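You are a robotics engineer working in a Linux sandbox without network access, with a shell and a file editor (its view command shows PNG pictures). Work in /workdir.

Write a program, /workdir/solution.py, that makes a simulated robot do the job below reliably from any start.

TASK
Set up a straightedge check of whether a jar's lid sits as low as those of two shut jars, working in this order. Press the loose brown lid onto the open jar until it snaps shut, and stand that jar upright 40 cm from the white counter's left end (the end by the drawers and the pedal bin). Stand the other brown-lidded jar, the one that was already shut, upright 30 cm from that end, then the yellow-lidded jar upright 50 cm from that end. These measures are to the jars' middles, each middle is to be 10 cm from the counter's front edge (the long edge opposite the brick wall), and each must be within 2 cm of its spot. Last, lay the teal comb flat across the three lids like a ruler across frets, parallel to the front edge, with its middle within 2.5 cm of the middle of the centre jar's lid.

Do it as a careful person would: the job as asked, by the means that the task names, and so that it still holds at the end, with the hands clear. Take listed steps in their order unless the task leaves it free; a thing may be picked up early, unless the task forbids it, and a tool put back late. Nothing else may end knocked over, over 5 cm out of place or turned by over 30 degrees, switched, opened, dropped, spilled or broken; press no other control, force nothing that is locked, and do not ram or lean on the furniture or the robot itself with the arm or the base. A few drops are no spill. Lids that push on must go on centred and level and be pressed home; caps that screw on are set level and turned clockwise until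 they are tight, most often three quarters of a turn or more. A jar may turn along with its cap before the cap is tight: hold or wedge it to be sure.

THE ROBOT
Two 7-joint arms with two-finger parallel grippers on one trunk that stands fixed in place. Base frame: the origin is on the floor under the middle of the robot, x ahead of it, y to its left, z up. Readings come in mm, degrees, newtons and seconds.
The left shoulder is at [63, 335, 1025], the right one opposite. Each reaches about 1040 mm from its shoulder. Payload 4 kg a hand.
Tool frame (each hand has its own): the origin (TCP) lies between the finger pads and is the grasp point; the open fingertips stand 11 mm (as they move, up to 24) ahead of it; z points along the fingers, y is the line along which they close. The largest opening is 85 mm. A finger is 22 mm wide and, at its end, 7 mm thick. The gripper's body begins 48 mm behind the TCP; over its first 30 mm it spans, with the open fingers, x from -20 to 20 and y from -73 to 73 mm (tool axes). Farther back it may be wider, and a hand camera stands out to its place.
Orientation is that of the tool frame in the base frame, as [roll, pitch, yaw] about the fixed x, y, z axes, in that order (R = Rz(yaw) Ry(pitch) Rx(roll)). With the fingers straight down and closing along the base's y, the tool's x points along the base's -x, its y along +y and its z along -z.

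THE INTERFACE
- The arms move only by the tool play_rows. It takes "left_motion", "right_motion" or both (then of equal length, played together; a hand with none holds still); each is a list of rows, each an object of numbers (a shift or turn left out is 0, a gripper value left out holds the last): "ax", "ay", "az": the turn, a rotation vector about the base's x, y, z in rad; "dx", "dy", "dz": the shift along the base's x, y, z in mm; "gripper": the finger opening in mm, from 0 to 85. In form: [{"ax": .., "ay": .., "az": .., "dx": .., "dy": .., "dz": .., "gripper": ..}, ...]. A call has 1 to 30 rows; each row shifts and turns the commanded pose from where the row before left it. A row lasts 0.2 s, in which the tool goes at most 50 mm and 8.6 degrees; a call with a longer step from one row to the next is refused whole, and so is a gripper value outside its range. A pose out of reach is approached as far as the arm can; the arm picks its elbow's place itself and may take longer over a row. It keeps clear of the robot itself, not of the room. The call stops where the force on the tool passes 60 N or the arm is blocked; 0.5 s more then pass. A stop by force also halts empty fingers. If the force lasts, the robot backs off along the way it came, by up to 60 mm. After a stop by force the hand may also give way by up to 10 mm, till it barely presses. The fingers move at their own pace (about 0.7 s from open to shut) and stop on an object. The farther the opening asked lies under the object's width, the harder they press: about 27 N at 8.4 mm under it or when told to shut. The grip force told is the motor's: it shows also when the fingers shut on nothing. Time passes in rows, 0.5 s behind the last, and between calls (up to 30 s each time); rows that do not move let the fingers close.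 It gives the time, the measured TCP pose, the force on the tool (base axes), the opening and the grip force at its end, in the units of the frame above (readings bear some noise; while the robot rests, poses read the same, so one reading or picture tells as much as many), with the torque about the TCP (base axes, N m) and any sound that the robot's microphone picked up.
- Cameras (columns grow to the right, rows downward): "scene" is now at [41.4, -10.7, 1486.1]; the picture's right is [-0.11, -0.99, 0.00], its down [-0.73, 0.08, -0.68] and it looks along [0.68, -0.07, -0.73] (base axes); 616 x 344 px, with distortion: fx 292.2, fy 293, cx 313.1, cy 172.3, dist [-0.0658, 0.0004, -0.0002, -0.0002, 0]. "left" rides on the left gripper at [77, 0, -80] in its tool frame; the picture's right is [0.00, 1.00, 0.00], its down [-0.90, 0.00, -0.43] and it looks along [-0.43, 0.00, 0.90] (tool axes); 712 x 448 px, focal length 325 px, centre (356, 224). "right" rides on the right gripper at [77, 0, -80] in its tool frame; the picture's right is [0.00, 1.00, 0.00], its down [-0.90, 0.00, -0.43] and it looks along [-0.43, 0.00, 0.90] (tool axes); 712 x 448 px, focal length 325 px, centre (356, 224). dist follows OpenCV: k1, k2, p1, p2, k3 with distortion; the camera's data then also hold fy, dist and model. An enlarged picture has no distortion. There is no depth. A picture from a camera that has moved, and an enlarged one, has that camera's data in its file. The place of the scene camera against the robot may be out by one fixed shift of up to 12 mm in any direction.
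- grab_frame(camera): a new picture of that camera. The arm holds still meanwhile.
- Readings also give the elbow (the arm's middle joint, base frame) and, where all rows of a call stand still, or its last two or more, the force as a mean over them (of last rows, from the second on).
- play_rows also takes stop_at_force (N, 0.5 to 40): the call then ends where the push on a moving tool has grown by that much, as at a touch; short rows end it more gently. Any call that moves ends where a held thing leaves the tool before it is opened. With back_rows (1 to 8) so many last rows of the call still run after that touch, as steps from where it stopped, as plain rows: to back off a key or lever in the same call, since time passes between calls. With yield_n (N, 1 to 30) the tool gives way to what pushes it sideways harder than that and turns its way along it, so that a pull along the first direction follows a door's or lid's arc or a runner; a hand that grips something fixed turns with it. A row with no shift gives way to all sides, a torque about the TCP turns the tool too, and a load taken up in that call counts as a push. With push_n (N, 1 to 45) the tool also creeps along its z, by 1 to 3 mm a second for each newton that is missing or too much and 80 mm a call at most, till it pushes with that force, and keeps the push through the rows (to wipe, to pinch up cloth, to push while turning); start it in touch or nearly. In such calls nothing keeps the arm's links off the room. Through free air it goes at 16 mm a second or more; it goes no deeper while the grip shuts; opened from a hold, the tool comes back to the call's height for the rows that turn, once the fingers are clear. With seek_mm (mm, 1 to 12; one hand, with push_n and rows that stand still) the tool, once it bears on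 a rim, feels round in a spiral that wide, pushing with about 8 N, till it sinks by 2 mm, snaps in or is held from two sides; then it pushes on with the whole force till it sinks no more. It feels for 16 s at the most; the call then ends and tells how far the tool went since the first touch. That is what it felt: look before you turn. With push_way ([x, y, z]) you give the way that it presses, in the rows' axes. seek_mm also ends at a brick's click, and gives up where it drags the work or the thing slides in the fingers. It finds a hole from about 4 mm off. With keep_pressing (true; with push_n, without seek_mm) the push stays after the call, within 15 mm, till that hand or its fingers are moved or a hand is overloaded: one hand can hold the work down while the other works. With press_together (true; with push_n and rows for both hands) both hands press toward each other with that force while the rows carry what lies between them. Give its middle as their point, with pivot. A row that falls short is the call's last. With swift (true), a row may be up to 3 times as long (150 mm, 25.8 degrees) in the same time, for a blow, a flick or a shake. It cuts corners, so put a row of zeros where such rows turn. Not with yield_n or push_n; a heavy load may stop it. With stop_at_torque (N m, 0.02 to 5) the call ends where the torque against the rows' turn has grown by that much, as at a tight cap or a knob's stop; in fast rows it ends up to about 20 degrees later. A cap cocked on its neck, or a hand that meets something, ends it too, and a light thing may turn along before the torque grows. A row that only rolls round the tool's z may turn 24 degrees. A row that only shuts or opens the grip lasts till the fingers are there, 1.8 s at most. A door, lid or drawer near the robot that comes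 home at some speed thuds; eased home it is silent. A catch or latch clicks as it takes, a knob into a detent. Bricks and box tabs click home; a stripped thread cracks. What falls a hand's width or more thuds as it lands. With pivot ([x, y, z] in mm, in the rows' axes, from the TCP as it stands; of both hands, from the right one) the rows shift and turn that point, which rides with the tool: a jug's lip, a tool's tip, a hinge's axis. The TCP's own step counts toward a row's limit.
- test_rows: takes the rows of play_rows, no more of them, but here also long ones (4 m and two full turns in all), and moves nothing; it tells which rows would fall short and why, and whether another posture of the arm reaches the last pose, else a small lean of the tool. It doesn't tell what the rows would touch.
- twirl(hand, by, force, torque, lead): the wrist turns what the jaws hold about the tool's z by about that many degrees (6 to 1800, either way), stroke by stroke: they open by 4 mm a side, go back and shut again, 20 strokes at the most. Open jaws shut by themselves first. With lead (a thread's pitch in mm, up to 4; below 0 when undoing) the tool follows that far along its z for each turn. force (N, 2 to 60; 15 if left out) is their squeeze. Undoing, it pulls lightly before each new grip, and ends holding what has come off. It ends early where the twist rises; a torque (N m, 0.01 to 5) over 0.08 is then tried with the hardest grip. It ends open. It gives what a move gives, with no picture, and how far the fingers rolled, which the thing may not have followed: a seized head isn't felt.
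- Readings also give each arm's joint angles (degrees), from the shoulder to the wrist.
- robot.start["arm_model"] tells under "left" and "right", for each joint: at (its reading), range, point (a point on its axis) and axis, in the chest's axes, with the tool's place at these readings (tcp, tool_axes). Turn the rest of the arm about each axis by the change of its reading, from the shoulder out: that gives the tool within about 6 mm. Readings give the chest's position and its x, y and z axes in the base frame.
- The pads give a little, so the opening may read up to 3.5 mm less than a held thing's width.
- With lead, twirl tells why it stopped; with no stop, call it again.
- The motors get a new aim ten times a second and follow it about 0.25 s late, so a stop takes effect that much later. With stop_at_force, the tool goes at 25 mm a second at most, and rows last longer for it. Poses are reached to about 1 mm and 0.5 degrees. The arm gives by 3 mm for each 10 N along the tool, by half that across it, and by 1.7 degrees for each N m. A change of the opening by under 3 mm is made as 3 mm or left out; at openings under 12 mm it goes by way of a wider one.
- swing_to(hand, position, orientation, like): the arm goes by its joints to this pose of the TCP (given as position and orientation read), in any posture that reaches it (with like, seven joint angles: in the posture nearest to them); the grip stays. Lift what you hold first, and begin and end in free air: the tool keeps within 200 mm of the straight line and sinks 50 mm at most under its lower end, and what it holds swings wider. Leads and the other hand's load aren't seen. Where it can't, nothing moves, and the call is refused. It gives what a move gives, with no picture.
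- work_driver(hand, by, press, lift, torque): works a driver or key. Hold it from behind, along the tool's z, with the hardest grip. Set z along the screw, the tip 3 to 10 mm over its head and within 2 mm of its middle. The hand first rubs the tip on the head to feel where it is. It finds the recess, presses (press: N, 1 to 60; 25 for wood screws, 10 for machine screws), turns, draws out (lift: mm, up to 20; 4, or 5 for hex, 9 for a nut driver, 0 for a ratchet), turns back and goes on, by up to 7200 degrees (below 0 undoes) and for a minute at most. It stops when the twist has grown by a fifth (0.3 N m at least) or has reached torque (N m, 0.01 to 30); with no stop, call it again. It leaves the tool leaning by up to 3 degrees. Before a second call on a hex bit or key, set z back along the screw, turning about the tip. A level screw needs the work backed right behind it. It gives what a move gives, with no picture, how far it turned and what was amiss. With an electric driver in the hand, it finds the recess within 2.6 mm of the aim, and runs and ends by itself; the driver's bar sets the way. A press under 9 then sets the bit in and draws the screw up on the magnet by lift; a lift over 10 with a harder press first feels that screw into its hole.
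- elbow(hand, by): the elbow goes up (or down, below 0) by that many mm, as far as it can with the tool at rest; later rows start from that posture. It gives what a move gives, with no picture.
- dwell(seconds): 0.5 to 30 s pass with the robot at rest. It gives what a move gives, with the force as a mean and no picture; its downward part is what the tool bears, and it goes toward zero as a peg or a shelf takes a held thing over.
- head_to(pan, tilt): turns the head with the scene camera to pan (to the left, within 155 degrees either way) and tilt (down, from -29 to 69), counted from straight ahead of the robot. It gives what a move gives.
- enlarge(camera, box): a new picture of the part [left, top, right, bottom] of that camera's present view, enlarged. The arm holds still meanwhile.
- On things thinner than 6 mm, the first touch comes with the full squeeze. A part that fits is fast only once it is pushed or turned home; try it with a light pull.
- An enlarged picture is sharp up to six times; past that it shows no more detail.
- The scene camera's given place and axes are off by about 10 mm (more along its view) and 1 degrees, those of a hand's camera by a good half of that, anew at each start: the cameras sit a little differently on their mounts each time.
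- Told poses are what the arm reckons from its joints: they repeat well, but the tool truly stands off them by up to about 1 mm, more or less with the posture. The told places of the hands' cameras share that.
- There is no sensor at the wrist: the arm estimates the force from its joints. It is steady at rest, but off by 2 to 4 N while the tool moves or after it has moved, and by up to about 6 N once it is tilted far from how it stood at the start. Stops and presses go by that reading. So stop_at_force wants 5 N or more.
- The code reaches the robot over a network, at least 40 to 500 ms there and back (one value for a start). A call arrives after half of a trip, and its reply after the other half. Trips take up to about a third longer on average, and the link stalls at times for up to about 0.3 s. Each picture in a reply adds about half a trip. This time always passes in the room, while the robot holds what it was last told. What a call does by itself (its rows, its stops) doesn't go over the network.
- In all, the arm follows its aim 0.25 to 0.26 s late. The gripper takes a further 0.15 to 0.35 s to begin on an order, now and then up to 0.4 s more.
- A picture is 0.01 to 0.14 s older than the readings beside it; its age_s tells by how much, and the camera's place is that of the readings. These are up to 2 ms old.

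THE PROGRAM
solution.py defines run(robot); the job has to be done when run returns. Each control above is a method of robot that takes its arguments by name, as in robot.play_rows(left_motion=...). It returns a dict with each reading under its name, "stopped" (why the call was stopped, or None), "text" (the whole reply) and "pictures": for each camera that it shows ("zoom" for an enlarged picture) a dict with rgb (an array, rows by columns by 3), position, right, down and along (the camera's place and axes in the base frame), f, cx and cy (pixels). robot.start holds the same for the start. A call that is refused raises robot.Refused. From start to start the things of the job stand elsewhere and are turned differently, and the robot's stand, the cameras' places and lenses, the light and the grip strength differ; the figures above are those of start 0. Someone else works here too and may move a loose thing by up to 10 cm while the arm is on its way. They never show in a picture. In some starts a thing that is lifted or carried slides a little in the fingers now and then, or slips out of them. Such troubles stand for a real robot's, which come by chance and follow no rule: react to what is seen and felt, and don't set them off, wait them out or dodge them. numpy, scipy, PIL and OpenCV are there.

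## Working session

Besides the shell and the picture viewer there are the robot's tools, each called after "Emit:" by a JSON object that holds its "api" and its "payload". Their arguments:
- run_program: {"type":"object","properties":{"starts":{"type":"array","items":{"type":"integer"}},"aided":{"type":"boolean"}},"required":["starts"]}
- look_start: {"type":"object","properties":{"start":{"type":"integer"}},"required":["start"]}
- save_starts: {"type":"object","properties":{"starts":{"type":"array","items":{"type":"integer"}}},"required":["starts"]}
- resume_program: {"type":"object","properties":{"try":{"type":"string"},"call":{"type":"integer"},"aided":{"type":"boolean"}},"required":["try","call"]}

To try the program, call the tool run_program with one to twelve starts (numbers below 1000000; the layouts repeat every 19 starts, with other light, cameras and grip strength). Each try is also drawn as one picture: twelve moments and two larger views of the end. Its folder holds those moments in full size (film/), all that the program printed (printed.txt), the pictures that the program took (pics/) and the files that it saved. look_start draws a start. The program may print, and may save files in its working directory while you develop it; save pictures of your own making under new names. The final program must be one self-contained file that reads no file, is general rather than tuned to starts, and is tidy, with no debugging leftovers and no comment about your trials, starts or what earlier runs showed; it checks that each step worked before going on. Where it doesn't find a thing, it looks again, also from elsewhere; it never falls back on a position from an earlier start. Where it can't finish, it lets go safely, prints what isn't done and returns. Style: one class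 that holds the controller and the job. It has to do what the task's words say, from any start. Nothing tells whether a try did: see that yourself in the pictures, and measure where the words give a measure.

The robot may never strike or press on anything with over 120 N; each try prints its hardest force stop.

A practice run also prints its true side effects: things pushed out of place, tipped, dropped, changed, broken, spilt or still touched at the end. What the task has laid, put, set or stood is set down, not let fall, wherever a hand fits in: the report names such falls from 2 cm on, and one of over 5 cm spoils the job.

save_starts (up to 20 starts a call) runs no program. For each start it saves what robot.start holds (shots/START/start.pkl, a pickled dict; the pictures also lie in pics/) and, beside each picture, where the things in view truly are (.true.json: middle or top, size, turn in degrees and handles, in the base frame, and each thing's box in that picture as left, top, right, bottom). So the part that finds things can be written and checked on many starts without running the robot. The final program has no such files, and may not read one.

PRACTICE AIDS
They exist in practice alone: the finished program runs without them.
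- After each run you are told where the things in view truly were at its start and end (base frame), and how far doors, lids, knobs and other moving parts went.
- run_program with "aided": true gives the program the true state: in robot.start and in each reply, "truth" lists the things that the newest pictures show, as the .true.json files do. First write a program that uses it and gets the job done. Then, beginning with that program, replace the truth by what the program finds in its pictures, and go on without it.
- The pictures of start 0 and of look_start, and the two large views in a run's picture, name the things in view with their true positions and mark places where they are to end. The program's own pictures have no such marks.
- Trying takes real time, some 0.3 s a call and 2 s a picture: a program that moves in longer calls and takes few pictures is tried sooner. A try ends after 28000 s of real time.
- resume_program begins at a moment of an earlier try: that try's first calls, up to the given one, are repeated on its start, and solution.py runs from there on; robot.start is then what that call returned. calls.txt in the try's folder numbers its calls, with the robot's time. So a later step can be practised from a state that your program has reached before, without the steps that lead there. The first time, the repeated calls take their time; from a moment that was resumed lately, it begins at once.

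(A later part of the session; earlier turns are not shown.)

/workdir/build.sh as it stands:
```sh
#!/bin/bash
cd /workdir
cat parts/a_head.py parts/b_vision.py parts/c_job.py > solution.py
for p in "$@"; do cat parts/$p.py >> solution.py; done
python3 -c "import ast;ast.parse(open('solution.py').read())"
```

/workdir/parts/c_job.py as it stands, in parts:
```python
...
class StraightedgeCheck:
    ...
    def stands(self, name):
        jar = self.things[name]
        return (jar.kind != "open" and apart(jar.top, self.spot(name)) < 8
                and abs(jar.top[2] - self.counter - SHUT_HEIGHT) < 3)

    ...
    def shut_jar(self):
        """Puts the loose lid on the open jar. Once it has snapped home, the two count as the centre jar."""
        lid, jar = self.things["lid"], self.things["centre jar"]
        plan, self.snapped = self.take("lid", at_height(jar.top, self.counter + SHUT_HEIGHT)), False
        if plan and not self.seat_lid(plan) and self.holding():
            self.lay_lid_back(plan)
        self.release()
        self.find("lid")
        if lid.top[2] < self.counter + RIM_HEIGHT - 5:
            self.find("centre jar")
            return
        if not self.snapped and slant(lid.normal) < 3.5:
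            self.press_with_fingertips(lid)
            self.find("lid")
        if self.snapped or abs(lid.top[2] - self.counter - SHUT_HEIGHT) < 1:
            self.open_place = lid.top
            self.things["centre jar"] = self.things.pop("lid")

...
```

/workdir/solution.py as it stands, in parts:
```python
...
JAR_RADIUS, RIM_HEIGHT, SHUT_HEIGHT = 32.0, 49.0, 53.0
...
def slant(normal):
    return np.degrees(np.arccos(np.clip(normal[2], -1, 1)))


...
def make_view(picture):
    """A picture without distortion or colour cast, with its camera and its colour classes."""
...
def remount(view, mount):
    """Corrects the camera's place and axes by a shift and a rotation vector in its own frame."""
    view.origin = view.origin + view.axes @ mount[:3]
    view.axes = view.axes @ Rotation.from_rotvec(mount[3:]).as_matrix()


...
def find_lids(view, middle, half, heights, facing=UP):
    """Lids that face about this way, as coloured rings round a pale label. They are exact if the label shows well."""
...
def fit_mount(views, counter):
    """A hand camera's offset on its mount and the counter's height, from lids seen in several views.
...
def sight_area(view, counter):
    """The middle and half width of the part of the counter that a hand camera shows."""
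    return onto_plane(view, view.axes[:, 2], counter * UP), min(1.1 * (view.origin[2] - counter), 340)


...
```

Emit:
{"api": "run_program", "payload": {"starts": [137,138,139,140,141,142,143,144,145,146,147,148]}}

```text
start 137: the program ran to its end; ended at 219 s after 146 calls; force stops 0; side effects: none; picture: runs/028_start137/film.png
truly, at the start (base frame, mm): body butter jar middle [474.0, 120.0, 925.0], turned -45.0 degrees; counter front strip top [629.0, -21.0, 900.0], turned -45.0 degrees; body butter jar middle [700.0, -191.0, 925.0], turned -45.0 degrees; clay mask jar middle [785.0, -92.0, 925.0], turned -45.0 degrees; comb middle [665.0, 75.0, 902.0], turned -45.0 degrees; lid middle [403.0, 191.0, 905.0], turned -45.0 degrees; kitchen scale tare button middle [561.0, 279.0, 919.0], slid to -0.0 (shut 0.0, open 2.0); lid middle [700.0, -191.0, 948.0], turned -45.0 degrees; kitchen scale middle [583.0, 379.0, 909.0], turned -45.0 degrees
truly, at the end (base frame, mm): body butter jar middle [600.0, -35.0, 925.0], turned -43.0 degrees; body butter jar middle [530.0, 36.0, 925.0], turned -44.0 degrees; clay mask jar middle [672.0, -108.0, 925.0], turned -45.0 degrees; comb middle [600.0, -35.0, 955.0], turned -45.0 degrees; lid middle [600.0, -35.0, 948.0], turned -43.0 degrees; kitchen scale middle [583.0, 379.0, 909.0], turned -45.0 degrees; kitchen scale tare button middle [561.0, 279.0, 919.0], slid to -0.0 (shut 0.0, open 2.0); spray bottle trigger middle [709.0, 576.0, 1125.0], turned to -0.0 degrees (shut 0.0, open 20.0)
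truly, parts that move: kitchen scale tare button slides from 0 (shut) to 2 (open) mm: -0 at the start, -0 to -0 on the way, -0 at the end; spray bottle trigger turns from 0 (shut) to 20 (open) degrees: -0 at the start, -0 to -0 on the way, -0 at the end; outlet switch turns from -12 (shut) to 12 (open) degrees: -12 at the start, -12 to -12 on the way, -12 at the end; second drawer slides from 0 (shut) to 485 (open) mm: 0 at the start, 0 to 0 on the way, 0 at the end
Shutting the open jar.
Standing the centre jar.
Standing the brown jar.
Standing the yellow jar.
Laying the comb.
Done: the lid is shut, the three jars stand in their row and the comb lies across them.

start 138: the program ran to its end; ended at 230 s after 161 calls; force stops 0; side effects: none; picture: runs/028_start138/film.png
truly, at the start (base frame, mm): body butter jar middle [403.0, 120.0, 925.0], turned -45.0 degrees; counter front strip top [559.0, -21.0, 900.0], turned -45.0 degrees; body butter jar middle [629.0, -191.0, 925.0], turned -45.0 degrees; clay mask jar middle [714.0, -92.0, 925.0], turned -45.0 degrees; comb middle [616.0, 52.0, 902.0], turned -45.0 degrees; lid middle [332.0, 191.0, 905.0], turned -45.0 degrees; kitchen scale tare button middle [491.0, 279.0, 919.0], slid to -0.0 (shut 0.0, open 2.0); kitchen scale middle [513.0, 378.0, 909.0], turned -45.0 degrees; hand mirror middle [637.0, 276.0, 906.0], turned 48.0 degrees; lid middle [629.0, -191.0, 948.0], turned -45.0 degrees; lid middle [714.0, -92.0, 948.0], turned -45.0 degrees
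truly, at the end (base frame, mm): body butter jar middle [531.0, -34.0, 925.0], turned -45.0 degrees; body butter jar middle [460.0, 35.0, 925.0], turned -45.0 degrees; clay mask jar middle [604.0, -105.0, 925.0], turned -45.0 degrees; comb middle [531.0, -36.0, 955.0], turned -45.0 degrees; lid middle [531.0, -34.0, 948.0], turned -45.0 degrees; kitchen scale middle [513.0, 378.0, 909.0], turned -45.0 degrees; kitchen scale tare button middle [491.0, 279.0, 919.0], slid to -0.0 (shut 0.0, open 2.0); spray bottle trigger middle [638.0, 576.0, 1125.0], turned to -0.0 degrees (shut 0.0, open 20.0); spray bottle middle [668.0, 555.0, 1035.0], turned -35.0 degrees
truly, parts that move: kitchen scale tare button slides from 0 (shut) to 2 (open) mm: -0 at the start, -0 to -0 on the way, -0 at the end; spray bottle trigger turns from 0 (shut) to 20 (open) degrees: -0 at the start, -0 to -0 on the way, -0 at the end; outlet switch turns from -12 (shut) to 12 (open) degrees: -12 at the start, -12 to -12 on the way, -12 at the end; second drawer slides from 0 (shut) to 485 (open) mm: 0 at the start, 0 to 0 on the way, 0 at the end
Shutting the open jar.
Standing the centre jar.
Standing the brown jar.
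Standing the yellow jar.
Laying the comb.
Done: the lid is shut, the three jars stand in their row and the comb lies across them.

start 139: the program ran to its end; ended at 265 s after 205 calls; force stops 0; side effects: none; picture: runs/028_start139/film.png
truly, at the start (base frame, mm): body butter jar middle [443.0, 103.0, 925.0], turned 132.0 degrees; counter front strip top [594.0, -57.0, 900.0], turned -45.0 degrees; body butter jar middle [665.0, -226.0, 925.0], turned -45.0 degrees; clay mask jar middle [750.0, -127.0, 925.0], turned -45.0 degrees; comb middle [640.0, 46.0, 902.0], turned -45.0 degrees; lid middle [368.0, 156.0, 905.0], turned -45.0 degrees; kitchen scale tare button middle [526.0, 243.0, 919.0], slid to -0.0 (shut 0.0, open 2.0); lid middle [665.0, -226.0, 948.0], turned -45.0 degrees; kitchen scale middle [548.0, 343.0, 909.0], turned -45.0 degrees; hand mirror middle [672.0, 241.0, 906.0], turned 48.0 degrees; lid middle [750.0, -127.0, 948.0], turned -45.0 degrees
truly, at the end (base frame, mm): body butter jar middle [566.0, -73.0, 925.0], turned 132.0 degrees; body butter jar middle [494.0, 0.0, 925.0], turned -45.0 degrees; clay mask jar middle [636.0, -143.0, 925.0], turned -45.0 degrees; comb middle [565.0, -74.0, 955.0], turned -45.0 degrees; lid middle [566.0, -73.0, 948.0], turned -41.0 degrees; kitchen scale middle [548.0, 343.0, 909.0], turned -45.0 degrees; spray bottle trigger middle [674.0, 541.0, 1125.0], turned to -0.0 degrees (shut 0.0, open 20.0)
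truly, parts that move: kitchen scale tare button slides from 0 (shut) to 2 (open) mm: -0 at the start, -0 to -0 on the way, -0 at the end; spray bottle trigger turns from 0 (shut) to 20 (open) degrees: -0 at the start, -0 to -0 on the way, -0 at the end; outlet switch turns from -12 (shut) to 12 (open) degrees: -12 at the start, -12 to -12 on the way, -12 at the end; second drawer slides from 0 (shut) to 485 (open) mm: 0 at the start, 0 to 0 on the way, 0 at the end
Shutting the open jar.
Standing the centre jar.
Standing the brown jar.
Standing the yellow jar.
Standing the yellow jar.
Standing the yellow jar.
Standing the yellow jar.
Laying the comb.
Done: the lid is shut, the three jars stand in their row and the comb lies across them.

start 140: the program ran to its end; ended at 196 s after 147 calls; force stops 0; side effects: none; picture: runs/028_start140/film.png
truly, at the start (base frame, mm): body butter jar middle [457.0, 76.0, 925.0], turned 75.0 degrees; counter front strip top [594.0, -57.0, 900.0], turned -45.0 degrees; body butter jar middle [665.0, -226.0, 925.0], turned -45.0 degrees; clay mask jar middle [750.0, -127.0, 925.0], turned -45.0 degrees; comb middle [636.0, 28.0, 902.0], turned -45.0 degrees; lid middle [368.0, 156.0, 905.0], turned -45.0 degrees; kitchen scale tare button middle [526.0, 243.0, 919.0], slid to -0.0 (shut 0.0, open 2.0); lid middle [665.0, -226.0, 948.0], turned -45.0 degrees; kitchen scale middle [548.0, 343.0, 909.0], turned -45.0 degrees; lid middle [750.0, -127.0, 948.0], turned -45.0 degrees; hand mirror middle [672.0, 241.0, 906.0], turned 48.0 degrees
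truly, at the end (base frame, mm): body butter jar middle [566.0, -71.0, 925.0], turned 74.0 degrees; body butter jar middle [493.0, -2.0, 925.0], turned -45.0 degrees; clay mask jar middle [636.0, -141.0, 925.0], turned -45.0 degrees; comb middle [566.0, -71.0, 955.0], turned -45.0 degrees; lid middle [566.0, -71.0, 948.0], turned -44.0 degrees; kitchen scale middle [548.0, 343.0, 909.0], turned -45.0 degrees; kitchen scale tare button middle [526.0, 243.0, 919.0], slid to -0.0 (shut 0.0, open 2.0); spray bottle trigger middle [674.0, 541.0, 1125.0], turned to -0.0 degrees (shut 0.0, open 20.0)
truly, parts that move: kitchen scale tare button slides from 0 (shut) to 2 (open) mm: -0 at the start, -0 to -0 on the way, -0 at the end; spray bottle trigger turns from 0 (shut) to 20 (open) degrees: -0 at the start, -0 to -0 on the way, -0 at the end; outlet switch turns from -12 (shut) to 12 (open) degrees: -12 at the start, -12 to -12 on the way, -12 at the end; second drawer slides from 0 (shut) to 485 (open) mm: 0 at the start, 0 to 0 on the way, 0 at the end
Shutting the open jar.
Standing the centre jar.
Standing the brown jar.
Standing the yellow jar.
Laying the comb.
Done: the lid is shut, the three jars stand in their row and the comb lies across them.

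start 141: the program ran to its end; ended at 249 s after 147 calls; force stops 0; side effects: none; picture: runs/028_start141/film.png
truly, at the start (base frame, mm): body butter jar middle [474.0, 49.0, 925.0], turned -45.0 degrees; counter front strip top [629.0, -92.0, 900.0], turned -45.0 degrees; body butter jar middle [700.0, -262.0, 925.0], turned -45.0 degrees; clay mask jar middle [785.0, -163.0, 925.0], turned -45.0 degrees; comb middle [666.0, 11.0, 902.0], turned -45.0 degrees; lid middle [403.0, 120.0, 905.0], turned -45.0 degrees; kitchen scale tare button middle [561.0, 208.0, 919.0], slid to -0.0 (shut 0.0, open 2.0); kitchen scale middle [583.0, 308.0, 909.0], turned -45.0 degrees
truly, at the end (base frame, mm): body butter jar middle [601.0, -108.0, 925.0], turned -44.0 degrees; body butter jar middle [531.0, -37.0, 925.0], turned -45.0 degrees; clay mask jar middle [671.0, -178.0, 925.0], turned -45.0 degrees; comb middle [601.0, -107.0, 955.0], turned -45.0 degrees; lid middle [601.0, -108.0, 948.0], turned -45.0 degrees; kitchen scale middle [583.0, 308.0, 909.0], turned -45.0 degrees; spray bottle trigger middle [709.0, 505.0, 1125.0], turned to -0.0 degrees (shut 0.0, open 20.0); kitchen scale tare button middle [561.0, 208.0, 919.0], slid to -0.0 (shut 0.0, open 2.0)
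truly, parts that move: kitchen scale tare button slides from 0 (shut) to 2 (open) mm: -0 at the start, -0 to -0 on the way, -0 at the end; spray bottle trigger turns from 0 (shut) to 20 (open) degrees: -0 at the start, -0 to -0 on the way, -0 at the end; outlet switch turns from -12 (shut) to 12 (open) degrees: -12 at the start, -12 to -12 on the way, -12 at the end; top drawer slides from 0 (shut) to 485 (open) mm: -0 at the start, -0 to -0 on the way, -0 at the end; second drawer slides from 0 (shut) to 485 (open) mm: 0 at the start, 0 to 0 on the way, 0 at the end
Shutting the open jar.
Standing the centre jar.
Standing the brown jar.
Standing the yellow jar.
Laying the comb.
Done: the lid is shut, the three jars stand in their row and the comb lies across them.

start 142: the program ran to its end; ended at 199 s after 147 calls; force stops 0; side effects: none; picture: runs/028_start142/film.png
truly, at the start (base frame, mm): body butter jar middle [474.0, 49.0, 925.0], turned -45.0 degrees; counter front strip top [629.0, -92.0, 900.0], turned -45.0 degrees; body butter jar middle [700.0, -262.0, 925.0], turned -45.0 degrees; clay mask jar middle [785.0, -163.0, 925.0], turned -45.0 degrees; comb middle [663.0, 13.0, 902.0], turned -45.0 degrees; lid middle [403.0, 120.0, 905.0], turned -45.0 degrees; kitchen scale tare button middle [561.0, 208.0, 919.0], slid to -0.0 (shut 0.0, open 2.0); kitchen scale middle [583.0, 308.0, 909.0], turned -45.0 degrees
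truly, at the end (base frame, mm): body butter jar middle [599.0, -107.0, 925.0], turned -45.0 degrees; body butter jar middle [530.0, -37.0, 925.0], turned -45.0 degrees; clay mask jar middle [670.0, -179.0, 925.0], turned -45.0 degrees; comb middle [599.0, -106.0, 955.0], turned -45.0 degrees; lid middle [599.0, -107.0, 948.0], turned -45.0 degrees; kitchen scale middle [583.0, 308.0, 909.0], turned -45.0 degrees; spray bottle trigger middle [709.0, 505.0, 1125.0], turned to -0.0 degrees (shut 0.0, open 20.0); kitchen scale tare button middle [561.0, 208.0, 919.0], slid to -0.0 (shut 0.0, open 2.0)
truly, parts that move: kitchen scale tare button slides from 0 (shut) to 2 (open) mm: -0 at the start, -0 to -0 on the way, -0 at the end; spray bottle trigger turns from 0 (shut) to 20 (open) degrees: -0 at the start, -0 to -0 on the way, -0 at the end; top drawer slides from 0 (shut) to 485 (open) mm: -0 at the start, -0 to -0 on the way, -0 at the end; second drawer slides from 0 (shut) to 485 (open) mm: 0 at the start, 0 to 0 on the way, 0 at the end
Shutting the open jar.
Standing the centre jar.
Standing the brown jar.
Standing the yellow jar.
Laying the comb.
Done: the lid is shut, the three jars stand in their row and the comb lies across them.

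start 143: the program ran to its end; ended at 190 s after 147 calls; force stops 0; side effects: none; picture: runs/028_start143/film.png
truly, at the start (base frame, mm): body butter jar middle [465.0, 46.0, 925.0], turned -40.0 degrees; counter front strip top [629.0, -92.0, 900.0], turned -45.0 degrees; body butter jar middle [700.0, -262.0, 925.0], turned -45.0 degrees; clay mask jar middle [785.0, -163.0, 925.0], turned -45.0 degrees; comb middle [672.0, -7.0, 902.0], turned -45.0 degrees; lid middle [403.0, 120.0, 905.0], turned -45.0 degrees; kitchen scale tare button middle [561.0, 208.0, 919.0], slid to -0.0 (shut 0.0, open 2.0); kitchen scale middle [583.0, 308.0, 909.0], turned -45.0 degrees; hand mirror middle [707.0, 205.0, 906.0], turned 48.0 degrees; top drawer middle [675.0, 116.0, 750.0], slid to -0.0 (shut 0.0, open 485.0)
truly, at the end (base frame, mm): body butter jar middle [600.0, -108.0, 925.0], turned -42.0 degrees; body butter jar middle [528.0, -36.0, 925.0], turned -45.0 degrees; clay mask jar middle [670.0, -176.0, 925.0], turned -45.0 degrees; comb middle [601.0, -107.0, 955.0], turned -45.0 degrees; lid middle [600.0, -108.0, 948.0], turned -45.0 degrees; kitchen scale middle [583.0, 308.0, 909.0], turned -45.0 degrees; spray bottle trigger middle [709.0, 505.0, 1125.0], turned to -0.0 degrees (shut 0.0, open 20.0)
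truly, parts that move: kitchen scale tare button slides from 0 (shut) to 2 (open) mm: -0 at the start, -0 to -0 on the way, -0 at the end; top drawer slides from 0 (shut) to 485 (open) mm: -0 at the start, -0 to -0 on the way, -0 at the end; spray bottle trigger turns from 0 (shut) to 20 (open) degrees: -0 at the start, -0 to -0 on the way, -0 at the end; outlet switch turns from -12 (shut) to 12 (open) degrees: -12 at the start, -12 to -12 on the way, -12 at the end; second drawer slides from 0 (shut) to 485 (open) mm: 0 at the start, 0 to 0 on the way, 0 at the end
Shutting the open jar.
Standing the centre jar.
Standing the brown jar.
Standing the yellow jar.
Laying the comb.
Done: the lid is shut, the three jars stand in their row and the comb lies across them.

start 144: the program ran to its end; ended at 243 s after 146 calls; force stops 0; side effects: none; picture: runs/028_start144/film.png
truly, at the start (base frame, mm): body butter jar middle [422.0, 55.0, 925.0], turned -97.0 degrees; counter front strip top [559.0, -92.0, 900.0], turned -45.0 degrees; body butter jar middle [629.0, -261.0, 925.0], turned -45.0 degrees; clay mask jar middle [714.0, -162.0, 925.0], turned -45.0 degrees; comb middle [620.0, -12.0, 902.0], turned -45.0 degrees; lid middle [332.0, 120.0, 905.0], turned -45.0 degrees; kitchen scale tare button middle [491.0, 208.0, 919.0], slid to -0.0 (shut 0.0, open 2.0); kitchen scale middle [513.0, 308.0, 909.0], turned -45.0 degrees; lid middle [629.0, -261.0, 948.0], turned -45.0 degrees; hand mirror middle [636.0, 205.0, 906.0], turned 48.0 degrees; lid middle [714.0, -162.0, 948.0], turned -45.0 degrees; spray bottle trigger middle [638.0, 506.0, 1125.0], turned to -0.0 degrees (shut 0.0, open 20.0); spray bottle middle [668.0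, 485.0, 1035.0], turned -35.0 degrees
truly, at the end (base frame, mm): body butter jar middle [531.0, -107.0, 925.0], turned -96.0 degrees; body butter jar middle [459.0, -37.0, 925.0], turned -45.0 degrees; clay mask jar middle [600.0, -177.0, 925.0], turned -45.0 degrees; comb middle [531.0, -107.0, 955.0], turned -45.0 degrees; lid middle [531.0, -107.0, 948.0], turned -45.0 degrees; spray bottle trigger middle [638.0, 506.0, 1125.0], turned to -0.0 degrees (shut 0.0, open 20.0); kitchen scale middle [513.0, 308.0, 909.0], turned -45.0 degrees; kitchen scale tare button middle [491.0, 208.0, 919.0], slid to -0.0 (shut 0.0, open 2.0); spray bottle middle [668.0, 485.0, 1035.0], turned -35.0 degrees
truly, parts that move: kitchen scale tare button slides from 0 (shut) to 2 (open) mm: -0 at the start, -0 to -0 on the way, -0 at the end; spray bottle trigger turns from 0 (shut) to 20 (open) degrees: -0 at the start, -0 to -0 on the way, -0 at the end; outlet switch turns from -12 (shut) to 12 (open) degrees: -12 at the start, -12 to -12 on the way, -12 at the end; second drawer slides from 0 (shut) to 485 (open) mm: 0 at the start, 0 to 0 on the way, 0 at the end
Shutting the open jar.
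Standing the centre jar.
Standing the brown jar.
Standing the yellow jar.
Laying the comb.
Done: the lid is shut, the three jars stand in their row and the comb lies across them.

start 145: the program ran to its end; ended at 219 s after 146 calls; force stops 0; side effects: none; picture: runs/028_start145/film.png
truly, at the start (base frame, mm): body butter jar middle [438.0, 85.0, 925.0], turned -45.0 degrees; counter front strip top [594.0, -57.0, 900.0], turned -45.0 degrees; body butter jar middle [665.0, -226.0, 925.0], turned -45.0 degrees; clay mask jar middle [750.0, -127.0, 925.0], turned -45.0 degrees; comb middle [651.0, 23.0, 902.0], turned -45.0 degrees; lid middle [368.0, 156.0, 905.0], turned -45.0 degrees; kitchen scale tare button middle [526.0, 243.0, 919.0], slid to -0.0 (shut 0.0, open 2.0); kitchen scale middle [548.0, 343.0, 909.0], turned -45.0 degrees; hand mirror middle [672.0, 241.0, 906.0], turned 48.0 degrees; lid middle [665.0, -226.0, 948.0], turned -45.0 degrees; spray bottle trigger middle [674.0, 541.0, 1125.0], turned to -0.0 degrees (shut 0.0, open 20.0)
truly, at the end (base frame, mm): body butter jar middle [564.0, -74.0, 925.0], turned -43.0 degrees; body butter jar middle [498.0, -2.0, 925.0], turned -45.0 degrees; clay mask jar middle [637.0, -144.0, 925.0], turned -45.0 degrees; comb middle [563.0, -74.0, 955.0], turned -45.0 degrees; lid middle [564.0, -74.0, 948.0], turned -44.0 degrees; kitchen scale middle [548.0, 343.0, 909.0], turned -45.0 degrees; kitchen scale tare button middle [526.0, 243.0, 919.0], slid to -0.0 (shut 0.0, open 2.0); spray bottle trigger middle [674.0, 541.0, 1125.0], turned to -0.0 degrees (shut 0.0, open 20.0)
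truly, parts that move: kitchen scale tare button slides from 0 (shut) to 2 (open) mm: -0 at the start, -0 to -0 on the way, -0 at the end; spray bottle trigger turns from 0 (shut) to 20 (open) degrees: -0 at the start, -0 to -0 on the way, -0 at the end; outlet switch turns from -12 (shut) to 12 (open) degrees: -12 at the start, -12 to -12 on the way, -12 at the end; second drawer slides from 0 (shut) to 485 (open) mm: 0 at the start, 0 to 0 on the way, 0 at the end
Shutting the open jar.
Standing the centre jar.
Standing the brown jar.
Standing the yellow jar.
Laying the comb.
Done: the lid is shut, the three jars stand in their row and the comb lies across them.

start 146: the program ran to its end; ended at 225 s after 148 calls; force stops 0; side effects: none; picture: runs/028_start146/film.png
truly, at the start (base frame, mm): body butter jar middle [531.0, 80.0, 925.0], turned 129.0 degrees; counter front strip top [665.0, -56.0, 900.0], turned -45.0 degrees; body butter jar middle [735.0, -226.0, 925.0], turned -45.0 degrees; clay mask jar middle [820.0, -127.0, 925.0], turned -45.0 degrees; comb middle [707.0, 29.0, 902.0], turned -45.0 degrees; lid middle [438.0, 156.0, 905.0], turned -45.0 degrees; kitchen scale tare button middle [597.0, 243.0, 919.0], slid to -0.0 (shut 0.0, open 2.0); kitchen scale middle [619.0, 343.0, 909.0], turned -45.0 degrees
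truly, at the end (base frame, mm): body butter jar middle [635.0, -75.0, 925.0], turned 130.0 degrees; body butter jar middle [564.0, -2.0, 925.0], turned -45.0 degrees; clay mask jar middle [708.0, -142.0, 925.0], turned -45.0 degrees; comb middle [634.0, -75.0, 955.0], turned -45.0 degrees; lid middle [635.0, -75.0, 948.0], turned -45.0 degrees; kitchen scale middle [619.0, 343.0, 909.0], turned -45.0 degrees; kitchen scale tare button middle [597.0, 243.0, 919.0], slid to -0.0 (shut 0.0, open 2.0)
truly, parts that move: kitchen scale tare button slides from 0 (shut) to 2 (open) mm: -0 at the start, -0 to -0 on the way, -0 at the end; top drawer slides from 0 (shut) to 485 (open) mm: -0 at the start, -0 to -0 on the way, -0 at the end; second drawer slides from 0 (shut) to 485 (open) mm: 0 at the start, 0 to 0 on the way, 0 at the end
Shutting the open jar.
Standing the centre jar.
Standing the brown jar.
Standing the yellow jar.
Laying the comb.
Done: the lid is shut, the three jars stand in their row and the comb lies across them.

start 147: the program ran to its end; ended at 261 s after 169 calls; force stops 0; side effects: none; picture: runs/028_start147/film.png
truly, at the start (base frame, mm): body butter jar middle [438.0, 85.0, 925.0], turned -45.0 degrees; counter front strip top [594.0, -56.0, 900.0], turned -45.0 degrees; body butter jar middle [665.0, -226.0, 925.0], turned -45.0 degrees; clay mask jar middle [750.0, -127.0, 925.0], turned -45.0 degrees; comb middle [643.0, 9.0, 902.0], turned -45.0 degrees; lid middle [368.0, 156.0, 905.0], turned -45.0 degrees; kitchen scale tare button middle [526.0, 243.0, 919.0], slid to -0.0 (shut 0.0, open 2.0); lid middle [665.0, -226.0, 948.0], turned -45.0 degrees; kitchen scale middle [548.0, 343.0,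 909.0], turned -45.0 degrees; hand mirror middle [672.0, 241.0, 906.0], turned 48.0 degrees; lid middle [750.0, -127.0, 948.0], turned -45.0 degrees
truly, at the end (base frame, mm): body butter jar middle [567.0, -73.0, 925.0], turned -44.0 degrees; body butter jar middle [497.0, -2.0, 925.0], turned -43.0 degrees; clay mask jar middle [636.0, -143.0, 925.0], turned -45.0 degrees; comb middle [568.0, -74.0, 955.0], turned -45.0 degrees; lid middle [567.0, -73.0, 948.0], turned -44.0 degrees; kitchen scale middle [548.0, 343.0, 909.0], turned -45.0 degrees; spray bottle trigger middle [673.0, 541.0, 1125.0], turned to -0.0 degrees (shut 0.0, open 20.0)
truly, parts that move: kitchen scale tare button slides from 0 (shut) to 2 (open) mm: -0 at the start, -0 to -0 on the way, -0 at the end; spray bottle trigger turns from 0 (shut) to 20 (open) degrees: -0 at the start, -0 to -0 on the way, -0 at the end; outlet switch turns from -12 (shut) to 12 (open) degrees: -12 at the start, -12 to -12 on the way, -12 at the end; second drawer slides from 0 (shut) to 485 (open) mm: 0 at the start, 0 to 0 on the way, 0 at the end
Shutting the open jar.
Standing the centre jar.
Standing the brown jar.
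The hold was lost.
Standing the brown jar.
Standing the yellow jar.
Laying the comb.
Done: the lid is shut, the three jars stand in their row and the comb lies across them.

start 148: the program ran to its end; ended at 277 s after 167 calls; force stops 0; side effects: none; picture: runs/028_start148/film.png
truly, at the start (base frame, mm): body butter jar middle [474.0, 49.0, 925.0], turned -45.0 degrees; counter front strip top [629.0, -92.0, 900.0], turned -45.0 degrees; body butter jar middle [700.0, -262.0, 925.0], turned -45.0 degrees; clay mask jar middle [785.0, -163.0, 925.0], turned -45.0 degrees; comb middle [680.0, -9.0, 902.0], turned -45.0 degrees; lid middle [403.0, 120.0, 905.0], turned -45.0 degrees; kitchen scale tare button middle [561.0, 208.0, 919.0], slid to -0.0 (shut 0.0, open 2.0); lid middle [700.0, -262.0, 948.0], turned -45.0 degrees; kitchen scale middle [583.0, 308.0, 909.0], turned -45.0 degrees; lid middle [785.0, -163.0, 948.0], turned -45.0 degrees
truly, at the end (base frame, mm): body butter jar middle [601.0, -108.0, 925.0], turned -44.0 degrees; body butter jar middle [531.0, -36.0, 925.0], turned -45.0 degrees; clay mask jar middle [672.0, -179.0, 925.0], turned -45.0 degrees; comb middle [602.0, -108.0, 955.0], turned -45.0 degrees; lid middle [601.0, -108.0, 948.0], turned -44.0 degrees; kitchen scale middle [583.0, 308.0, 909.0], turned -45.0 degrees; spray bottle trigger middle [709.0, 505.0, 1125.0], turned to -0.0 degrees (shut 0.0, open 20.0)
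truly, parts that move: kitchen scale tare button slides from 0 (shut) to 2 (open) mm: -0 at the start, -0 to -0 on the way, -0 at the end; spray bottle trigger turns from 0 (shut) to 20 (open) degrees: -0 at the start, -0 to -0 on the way, -0 at the end; outlet switch turns from -12 (shut) to 12 (open) degrees: -12 at the start, -12 to -12 on the way, -12 at the end; top drawer slides from 0 (shut) to 485 (open) mm: -0 at the start, -0 to -0 on the way, -0 at the end; second drawer slides from 0 (shut) to 485 (open) mm: 0 at the start, 0 to 0 on the way, 0 at the end
Shutting the open jar.
Standing the centre jar.
Standing the brown jar.
Standing the yellow jar.
Laying the comb.
Done: the lid is shut, the three jars stand in their row and the comb lies across them.
```

```bash
cd /workdir && python3 - <<'E'
import json,glob
for f in sorted(glob.glob('runs/028_start139/pics/*.json'),key=lambda f:int(f.split('/')[-1].split('_')[0])):
    d=json.load(open(f))
    n=int(f.split('/')[-1].split('_')[0])
    if n>100: print(f.split('/')[-1], [round(x,1) for x in d['position']], [round(x,2) for x in d['along']])
E
sed -n 105,190p runs/028_start139/calls.txt | sed 's/ s play_rows//; s/ s grab_frame/ PIC/' | tr '\n' ';'
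```

```text
106_right.json [740.8, -227.4, 1087.0] [-0.43, -0.0, -0.9]
109_right.json [741.0, -227.8, 1026.8] [-0.43, -0.0, -0.9]
113_right.json [741.2, -227.8, 1045.3] [-0.43, -0.0, -0.9]
116_right.json [734.3, -52.6, 1048.0] [-0.43, -0.0, -0.9]
118_right.json [675.8, 24.9, 1047.0] [-0.43, -0.0, -0.9]
120_right.json [571.2, -1.4, 1047.8] [-0.43, -0.0, -0.9]
129_right.json [506.6, 7.0, 1170.3] [-0.05, -0.04, -1.0]
132_right.json [799.8, -129.8, 1102.8] [-0.17, 0.0, -0.99]
135_right.json [801.4, -129.2, 1046.0] [-0.16, -0.01, -0.99]
139_right.json [800.9, -129.7, 1064.7] [-0.16, -0.01, -0.99]
142_right.json [687.9, -144.3, 1067.9] [-0.16, 0.0, -0.99]
150_right.json [651.9, -140.2, 1169.0] [-0.06, -0.02, -1.0]
153_right.json [713.9, -146.8, 1085.1] [-0.44, 0.02, -0.9]
157_right.json [712.2, -144.3, 1028.5] [-0.43, -0.0, -0.9]
160_right.json [712.8, -144.7, 1046.7] [-0.43, -0.0, -0.9]
163_right.json [711.3, -143.5, 1050.5] [-0.43, -0.0, -0.9]
171_right.json [650.3, -140.0, 1168.9] [-0.05, -0.02, -1.0]
174_right.json [711.3, -145.7, 1085.8] [-0.42, 0.01, -0.91]
177_right.json [712.8, -144.2, 1027.8] [-0.43, -0.0, -0.9]
181_right.json [712.4, -144.5, 1046.4] [-0.43, -0.0, -0.9]
184_right.json [712.4, -143.5, 1049.1] [-0.43, -0.0, -0.9]
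192_right.json [651.0, -139.7, 1169.5] [-0.06, -0.02, -1.0]
195_right.json [711.3, -145.9, 1087.0] [-0.42, 0.01, -0.91]
198_right.json [712.6, -144.7, 1027.5] [-0.43, 0.0, -0.9]
201_right.json [712.5, -145.1, 1046.3] [-0.43, 0.0, -0.9]
204_right.json [711.3, -143.9, 1049.3] [-0.43, 0.0, -0.9]
212_right.json [650.5, -140.4, 1169.9] [-0.06, -0.02, -1.0]
217_left.json [688.8, -8.8, 1091.6] [-0.26, 0.26, -0.93]
220_left.json [686.6, -5.1, 1004.7] [-0.26, 0.26, -0.93]
223_left.json [686.8, -5.0, 1022.8] [-0.26, 0.26, -0.93]
226_left.json [613.6, -124.0, 1074.9] [-0.26, 0.26, -0.93]
234_left.json [576.4, -85.7, 1170.0] [-0.04, 0.04, -1.0]
236_left.json [576.4, -87.1, 1170.1] [-0.04, 0.04, -1.0]
105 154.8;106 154.9 PIC;107 157.5;108 157.6 s test_rows;109 157.7 PIC;110 158.6;111 161.6;112 161.7 PIC;113 162.9;114 163.9;115 164.0 PIC;116 164.8;117 166.8;118 166.9 PIC;119 167.8;120 168.7;121 171.3;122 172.6;123 173.8;124 175.3;125 175.4 PIC;126 177.8;127 177.9 s test_rows;128 178.0 PIC;129 179.0;130 182.0;131 182.1 PIC;132 183.3;133 184.3;134 184.4 PIC;135 185.3;136 186.1;137 186.2 PIC;138 187.1;139 188.0;140 190.5;141 191.7;142 192.9;143 194.7;144 194.7 PIC;145 197.2;146 197.2 s test_rows;147 197.3 PIC;148 198.3;149 201.3;150 201.4 PIC;151 202.8;152 203.8;153 203.9 PIC;154 204.8;155 205.6;156 205.6 PIC;157 206.5;158 207.5;159 210.0;160 211.2;161 212.3;162 214.1;163 214.2 PIC;164 216.6;165 216.7 s test_rows;166 216.8 PIC;167 217.8;168 220.8;169 220.9 PIC;170 222.3;171 223.3;172 223.4 PIC;173 224.3;174 225.1;175 225.1 PIC;176 226.0;177 227.0;178 229.4;179 230.6;180 231.8;181 233.5;182 233.6 PIC;183 237.6;184 240.8;185 240.9 s test_rows;186 240.9 PIC;187 242.0;188 246.2;189 246.2 PIC;190 247.7;
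```

```bash
cd /workdir && cat > tmp/t139.py <<'E'
import sys,json,cv2,numpy as np,glob
sys.path.insert(0,'/workdir')
from solution import *
import solution
D='runs/028_start139/pics/'
def V(f):
    d=json.load(open(f)); d['rgb']=cv2.imread(f.replace('.json','.png'))[...,::-1]
    return make_view(d)
fs=sorted(glob.glob(D+'*_right.json'))
print([f[-14:-11] for f in fs])
cal=[V(f) for f in fs[1:7]]
m,c=fit_mount(cal,900.); print(m,c)
fl=sorted(glob.glob(D+'*_left.json')); print([f[-13:-10] for f in fl])
ml,cl=fit_mount([V(f) for f in fl[1:7]],c); print(ml,cl)
for f in fs[7:]:
    v=V(f); remount(v,m)
    L=find_lids(v,*sight_area(v,cl),(cl+9.5,cl+53))
    print(f[-14:-11],[(l.kind[0],np.round(l.top,1).tolist(),round(slant(l.normal),1),l.exact) for l in L])
ims=[cv2.imread(D+f'{i}_right.png') for i in (150,171,192,212)]
cv2.imwrite('tmp/redo.png',np.vstack([np.hstack(ims[:2]),np.hstack(ims[2:])]))
E
python3 tmp/t139.py
```

```text
['000', '010', '013', '015', '018', '020', '023', '106', '109', '113', '116', '118', '120', '129', '132', '135', '139', '142', '150', '153', '157', '160', '163', '171', '174', '177', '181', '184', '192', '195', '198', '201', '204', '212']
[-2.60137258  3.69397601  0.26328913 -0.00401992 -0.01278348 -0.01131157] 899.1804685851212
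['000', '029', '031', '034', '036', '039', '041', '046', '051', '054', '058', '060', '077', '080', '084', '087', '091', '099', '217', '220', '223', '226', '234', '236']
[ 7.22449656e-01 -5.10477175e+00  1.21008289e+01 -3.95942939e-03
 -2.64540480e-03  1.90702008e-03] 900.3861792659798
106 [('b', [664.3, -227.6, 951.6], np.float64(0.0), True), ('b', [564.9, -73.3, 951.3], np.float64(0.0), False), ('y', [749.5, -128.9, 952.3], np.float64(0.0), False)]
109 [('b', [664.0, -227.6, 951.5], np.float64(0.1), True)]
113 [('b', [664.3, -228.2, 969.7], np.float64(0.2), True)]
116 []
118 [('b', [598.8, 24.5, 971.5], np.float64(0.3), True)]
120 []
129 [('b', [565.7, -75.0, 951.9], np.float64(0.3), True), ('b', [493.9, -1.7, 951.8], np.float64(1.5), True)]
132 [('y', [749.7, -128.6, 952.0], np.float64(0.2), True)]
135 [('y', [749.6, -128.5, 952.5], np.float64(0.2), True)]
139 [('y', [749.3, -130.8, 970.4], np.float64(0.3), True)]
142 [('y', [636.5, -144.6, 973.5], np.float64(0.4), True)]
150 [('y', [636.2, -143.5, 951.3], np.float64(1.3), True), ('b', [494.1, -1.5, 952.0], np.float64(0.1), True), ('b', [565.8, -74.6, 952.3], np.float64(0.0), False)]
153 [('y', [636.2, -143.3, 952.2], np.float64(0.2), True), ('b', [566.1, -74.3, 952.4], np.float64(0.0), False)]
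157 [('y', [636.4, -143.2, 952.5], np.float64(0.1), True)]
160 [('y', [637.0, -145.1, 969.8], np.float64(0.1), True)]
163 []
171 [('y', [635.8, -144.2, 951.0], np.float64(0.4), True), ('b', [494.4, -1.7, 952.0], np.float64(0.2), True), ('b', [566.0, -74.8, 952.0], np.float64(0.0), False)]
174 [('y', [635.7, -143.9, 952.1], np.float64(0.2), True), ('b', [565.9, -74.4, 952.2], np.float64(0.0), False)]
177 [('y', [636.1, -143.7, 952.6], np.float64(0.1), True)]
181 []
184 []
192 [('y', [636.3, -144.2, 951.4], np.float64(1.2), True), ('b', [494.2, -1.4, 952.0], np.float64(0.2), True), ('b', [566.0, -74.6, 952.1], np.float64(0.0), False)]
195 [('y', [636.0, -143.9, 952.1], np.float64(0.1), True), ('b', [566.0, -74.5, 952.6], np.float64(0.0), False)]
198 [('y', [636.5, -143.8, 952.4], np.float64(0.1), True)]
201 []
204 []
212 [('y', [635.7, -144.2, 951.5], np.float64(1.2), True), ('b', [494.3, -1.5, 952.7], np.float64(0.2), True), ('b', [565.9, -74.4, 952.3], np.float64(0.0), False)]
```

View /workdir/tmp/redo.png

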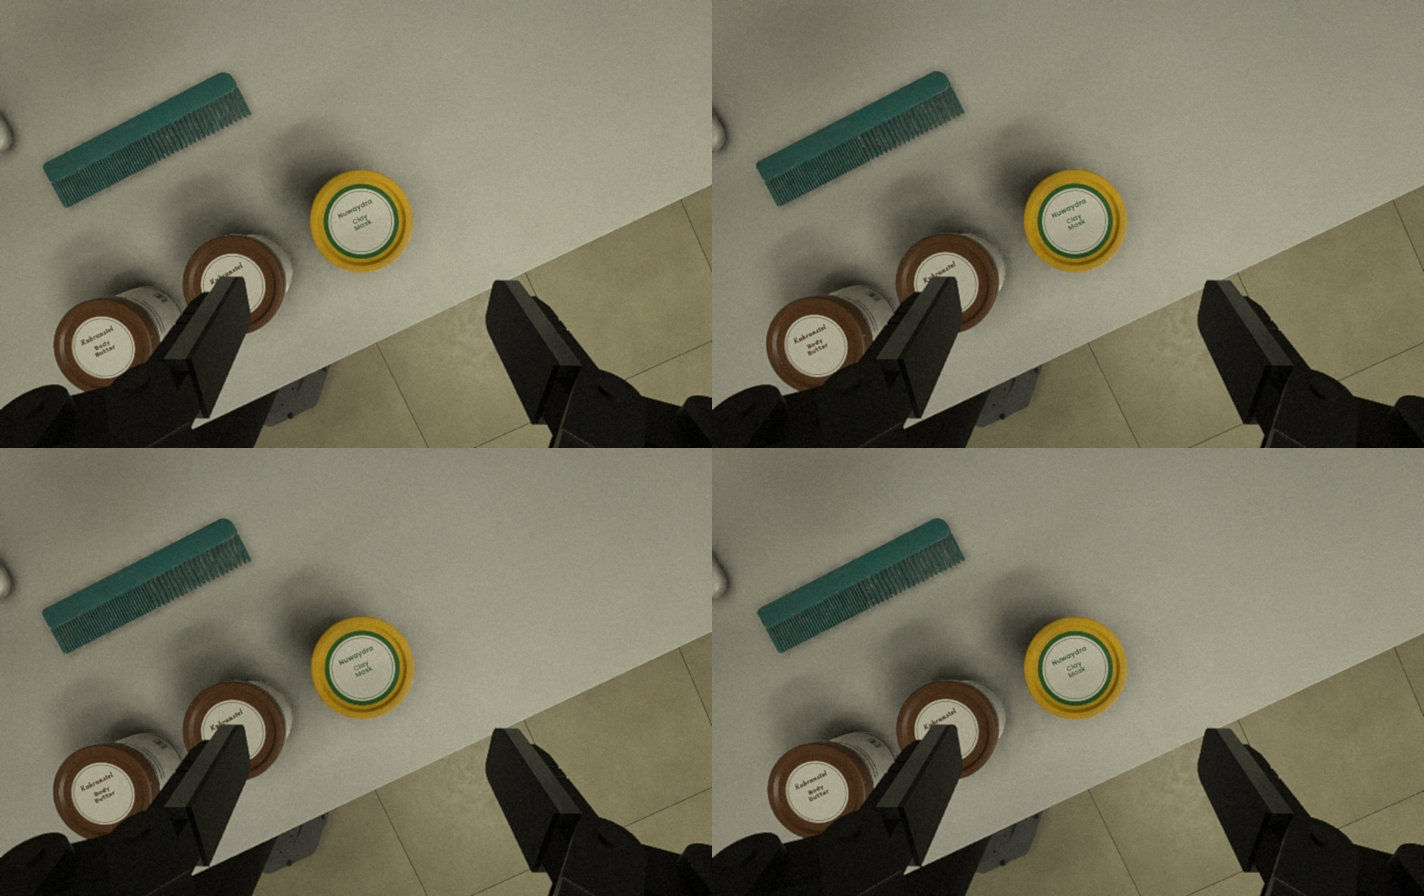

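```bash
cd /workdir && cat > tmp/dz.py <<'E'
import sys,pickle,glob,numpy as np
sys.path.insert(0,'/workdir')
from solution import *
from multiprocessing import Pool
def one(f):
    d=pickle.load(open(f,'rb')); out=[]
    for s in d['saved']:
        if s['who'][-2:]==['find','view_from_above']:
            v=make_view(s['pic']); remount(v,d['mount'][s['camera']])
            for l in find_lids(v,*sight_area(v,d['counter']),(d['counter']+53,)):
                if l.exact and l.top[2]>930 and np.linalg.norm(l.top-v.origin)<250: out.append((l.top[2]-d['counter']-53,slant(l.normal),l.kind=='yellow'))
    return f,d['counter'],np.array(out)
with Pool(4) as p:
    for f,c,o in p.map(one,sorted(glob.glob('runs/01[2348]*/log.pkl')+glob.glob('runs/025*/log.pkl'))):
        if len(o): print(f.split('/')[1],'%.1f'%c,len(o),'dz %.1f..%.1f'%(o[:,0].min(),o[:,0].max()),'slant %.1f'%o[:,1].max())
E
python3 tmp/dz.py; python3 - <<'E'
import sys,json,cv2,numpy as np,glob
sys.path.insert(0,'/workdir')
from solution import *
D='/workdir/runs/028_start139/pics/'
print(open(D+'150_right.json').read())
E
```

```text
012_start0 901.4 5 dz -2.0..0.6 slant 1.5
012_start1 899.4 5 dz -1.3..2.4 slant 0.9
012_start13 899.1 5 dz -0.5..2.0 slant 1.0
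012_start2 900.6 5 dz -1.0..1.6 slant 1.1
012_start3 900.8 5 dz -2.0..0.6 slant 1.5
012_start4 900.0 5 dz -1.2..-0.0 slant 3.0
012_start6 901.4 10 dz -2.7..0.5 slant 1.7
012_start7 899.2 5 dz 0.1..1.3 slant 1.5
013_start10 900.5 6 dz -0.9..1.4 slant 1.8
013_start16 898.7 12 dz 0.4..6.2 slant 6.0
013_start8 899.0 12 dz -0.6..3.4 slant 5.8
013_start9 900.5 6 dz -2.1..0.3 slant 1.2
014_start11 899.5 7 dz -1.1..2.2 slant 0.7
014_start12 899.0 9 dz -1.2..4.7 slant 7.0
014_start14 899.5 5 dz -0.5..0.4 slant 1.5
014_start15 899.8 1 dz 3.0..3.0 slant 12.3
014_start18 898.7 9 dz -1.7..3.1 slant 3.1
018_start19 899.1 5 dz -0.2..0.1 slant 0.7
018_start24 900.7 6 dz -0.7..1.7 slant 1.2
018_start27 900.1 5 dz -2.0..0.4 slant 1.4
018_start28 899.2 5 dz -0.8..2.6 slant 1.2
018_start29 898.6 5 dz -0.4..2.2 slant 2.6
018_start30 900.5 10 dz -0.9..0.4 slant 1.7
018_start31 899.8 7 dz -0.7..0.5 slant 1.3
018_start33 900.3 6 dz -2.7..0.2 slant 3.4
018_start34 898.5 5 dz -1.2..-0.0 slant 1.5
018_start35 900.1 6 dz -0.3..1.0 slant 1.0
018_start36 899.1 5 dz -2.1..1.4 slant 3.0
018_start37 899.1 5 dz 0.4..1.2 slant 2.3
025_start131 900.7 5 dz -2.4..0.1 slant 1.3
025_start15 899.6 5 dz -0.5..0.4 slant 1.0
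025_start17 899.6 8 dz -2.3..-0.8 slant 1.7
025_start18 898.8 6 dz 0.0..3.3 slant 3.3
025_start35 899.8 6 dz -0.3..0.9 slant 0.9
025_start5 900.0 5 dz -2.0..0.1 slant 2.2
{"position": [651.9, -140.2, 1169.0], "right": [0.3142, -0.9494, 0.0016], "down": [-0.9476, -0.3135, 0.0605], "along": [-0.0569, -0.0205, -0.9981], "f": 324.9, "cx": 356.0, "cy": 224.0, "age_s": 0.042}
```

```bash
cd /workdir && python3 - <<'E'
p='parts/c_job.py'; s=open(p).read()
def rep(a,b):
    global s
    assert s.count(a)==1,(a,s.count(a))
    s=s.replace(a,b)
rep("abs(jar.top[2] - self.counter - SHUT_HEIGHT) < 3)","abs(jar.top[2] - self.counter - SHUT_HEIGHT) < 6)")
rep("if self.snapped or abs(lid.top[2] - self.counter - SHUT_HEIGHT) < 1:","if self.snapped or abs(lid.top[2] - self.counter - SHUT_HEIGHT) < 1 and slant(lid.normal) < 3.5:")
open(p,'w').write(s)
E
./build.sh && cp solution.py tmp/final_v4.py && md5sum solution.py && awk 'length>120' solution.py | wc -l
```

```text
0192679d4f7c394ff438a827de3b49fc  solution.py
0
```

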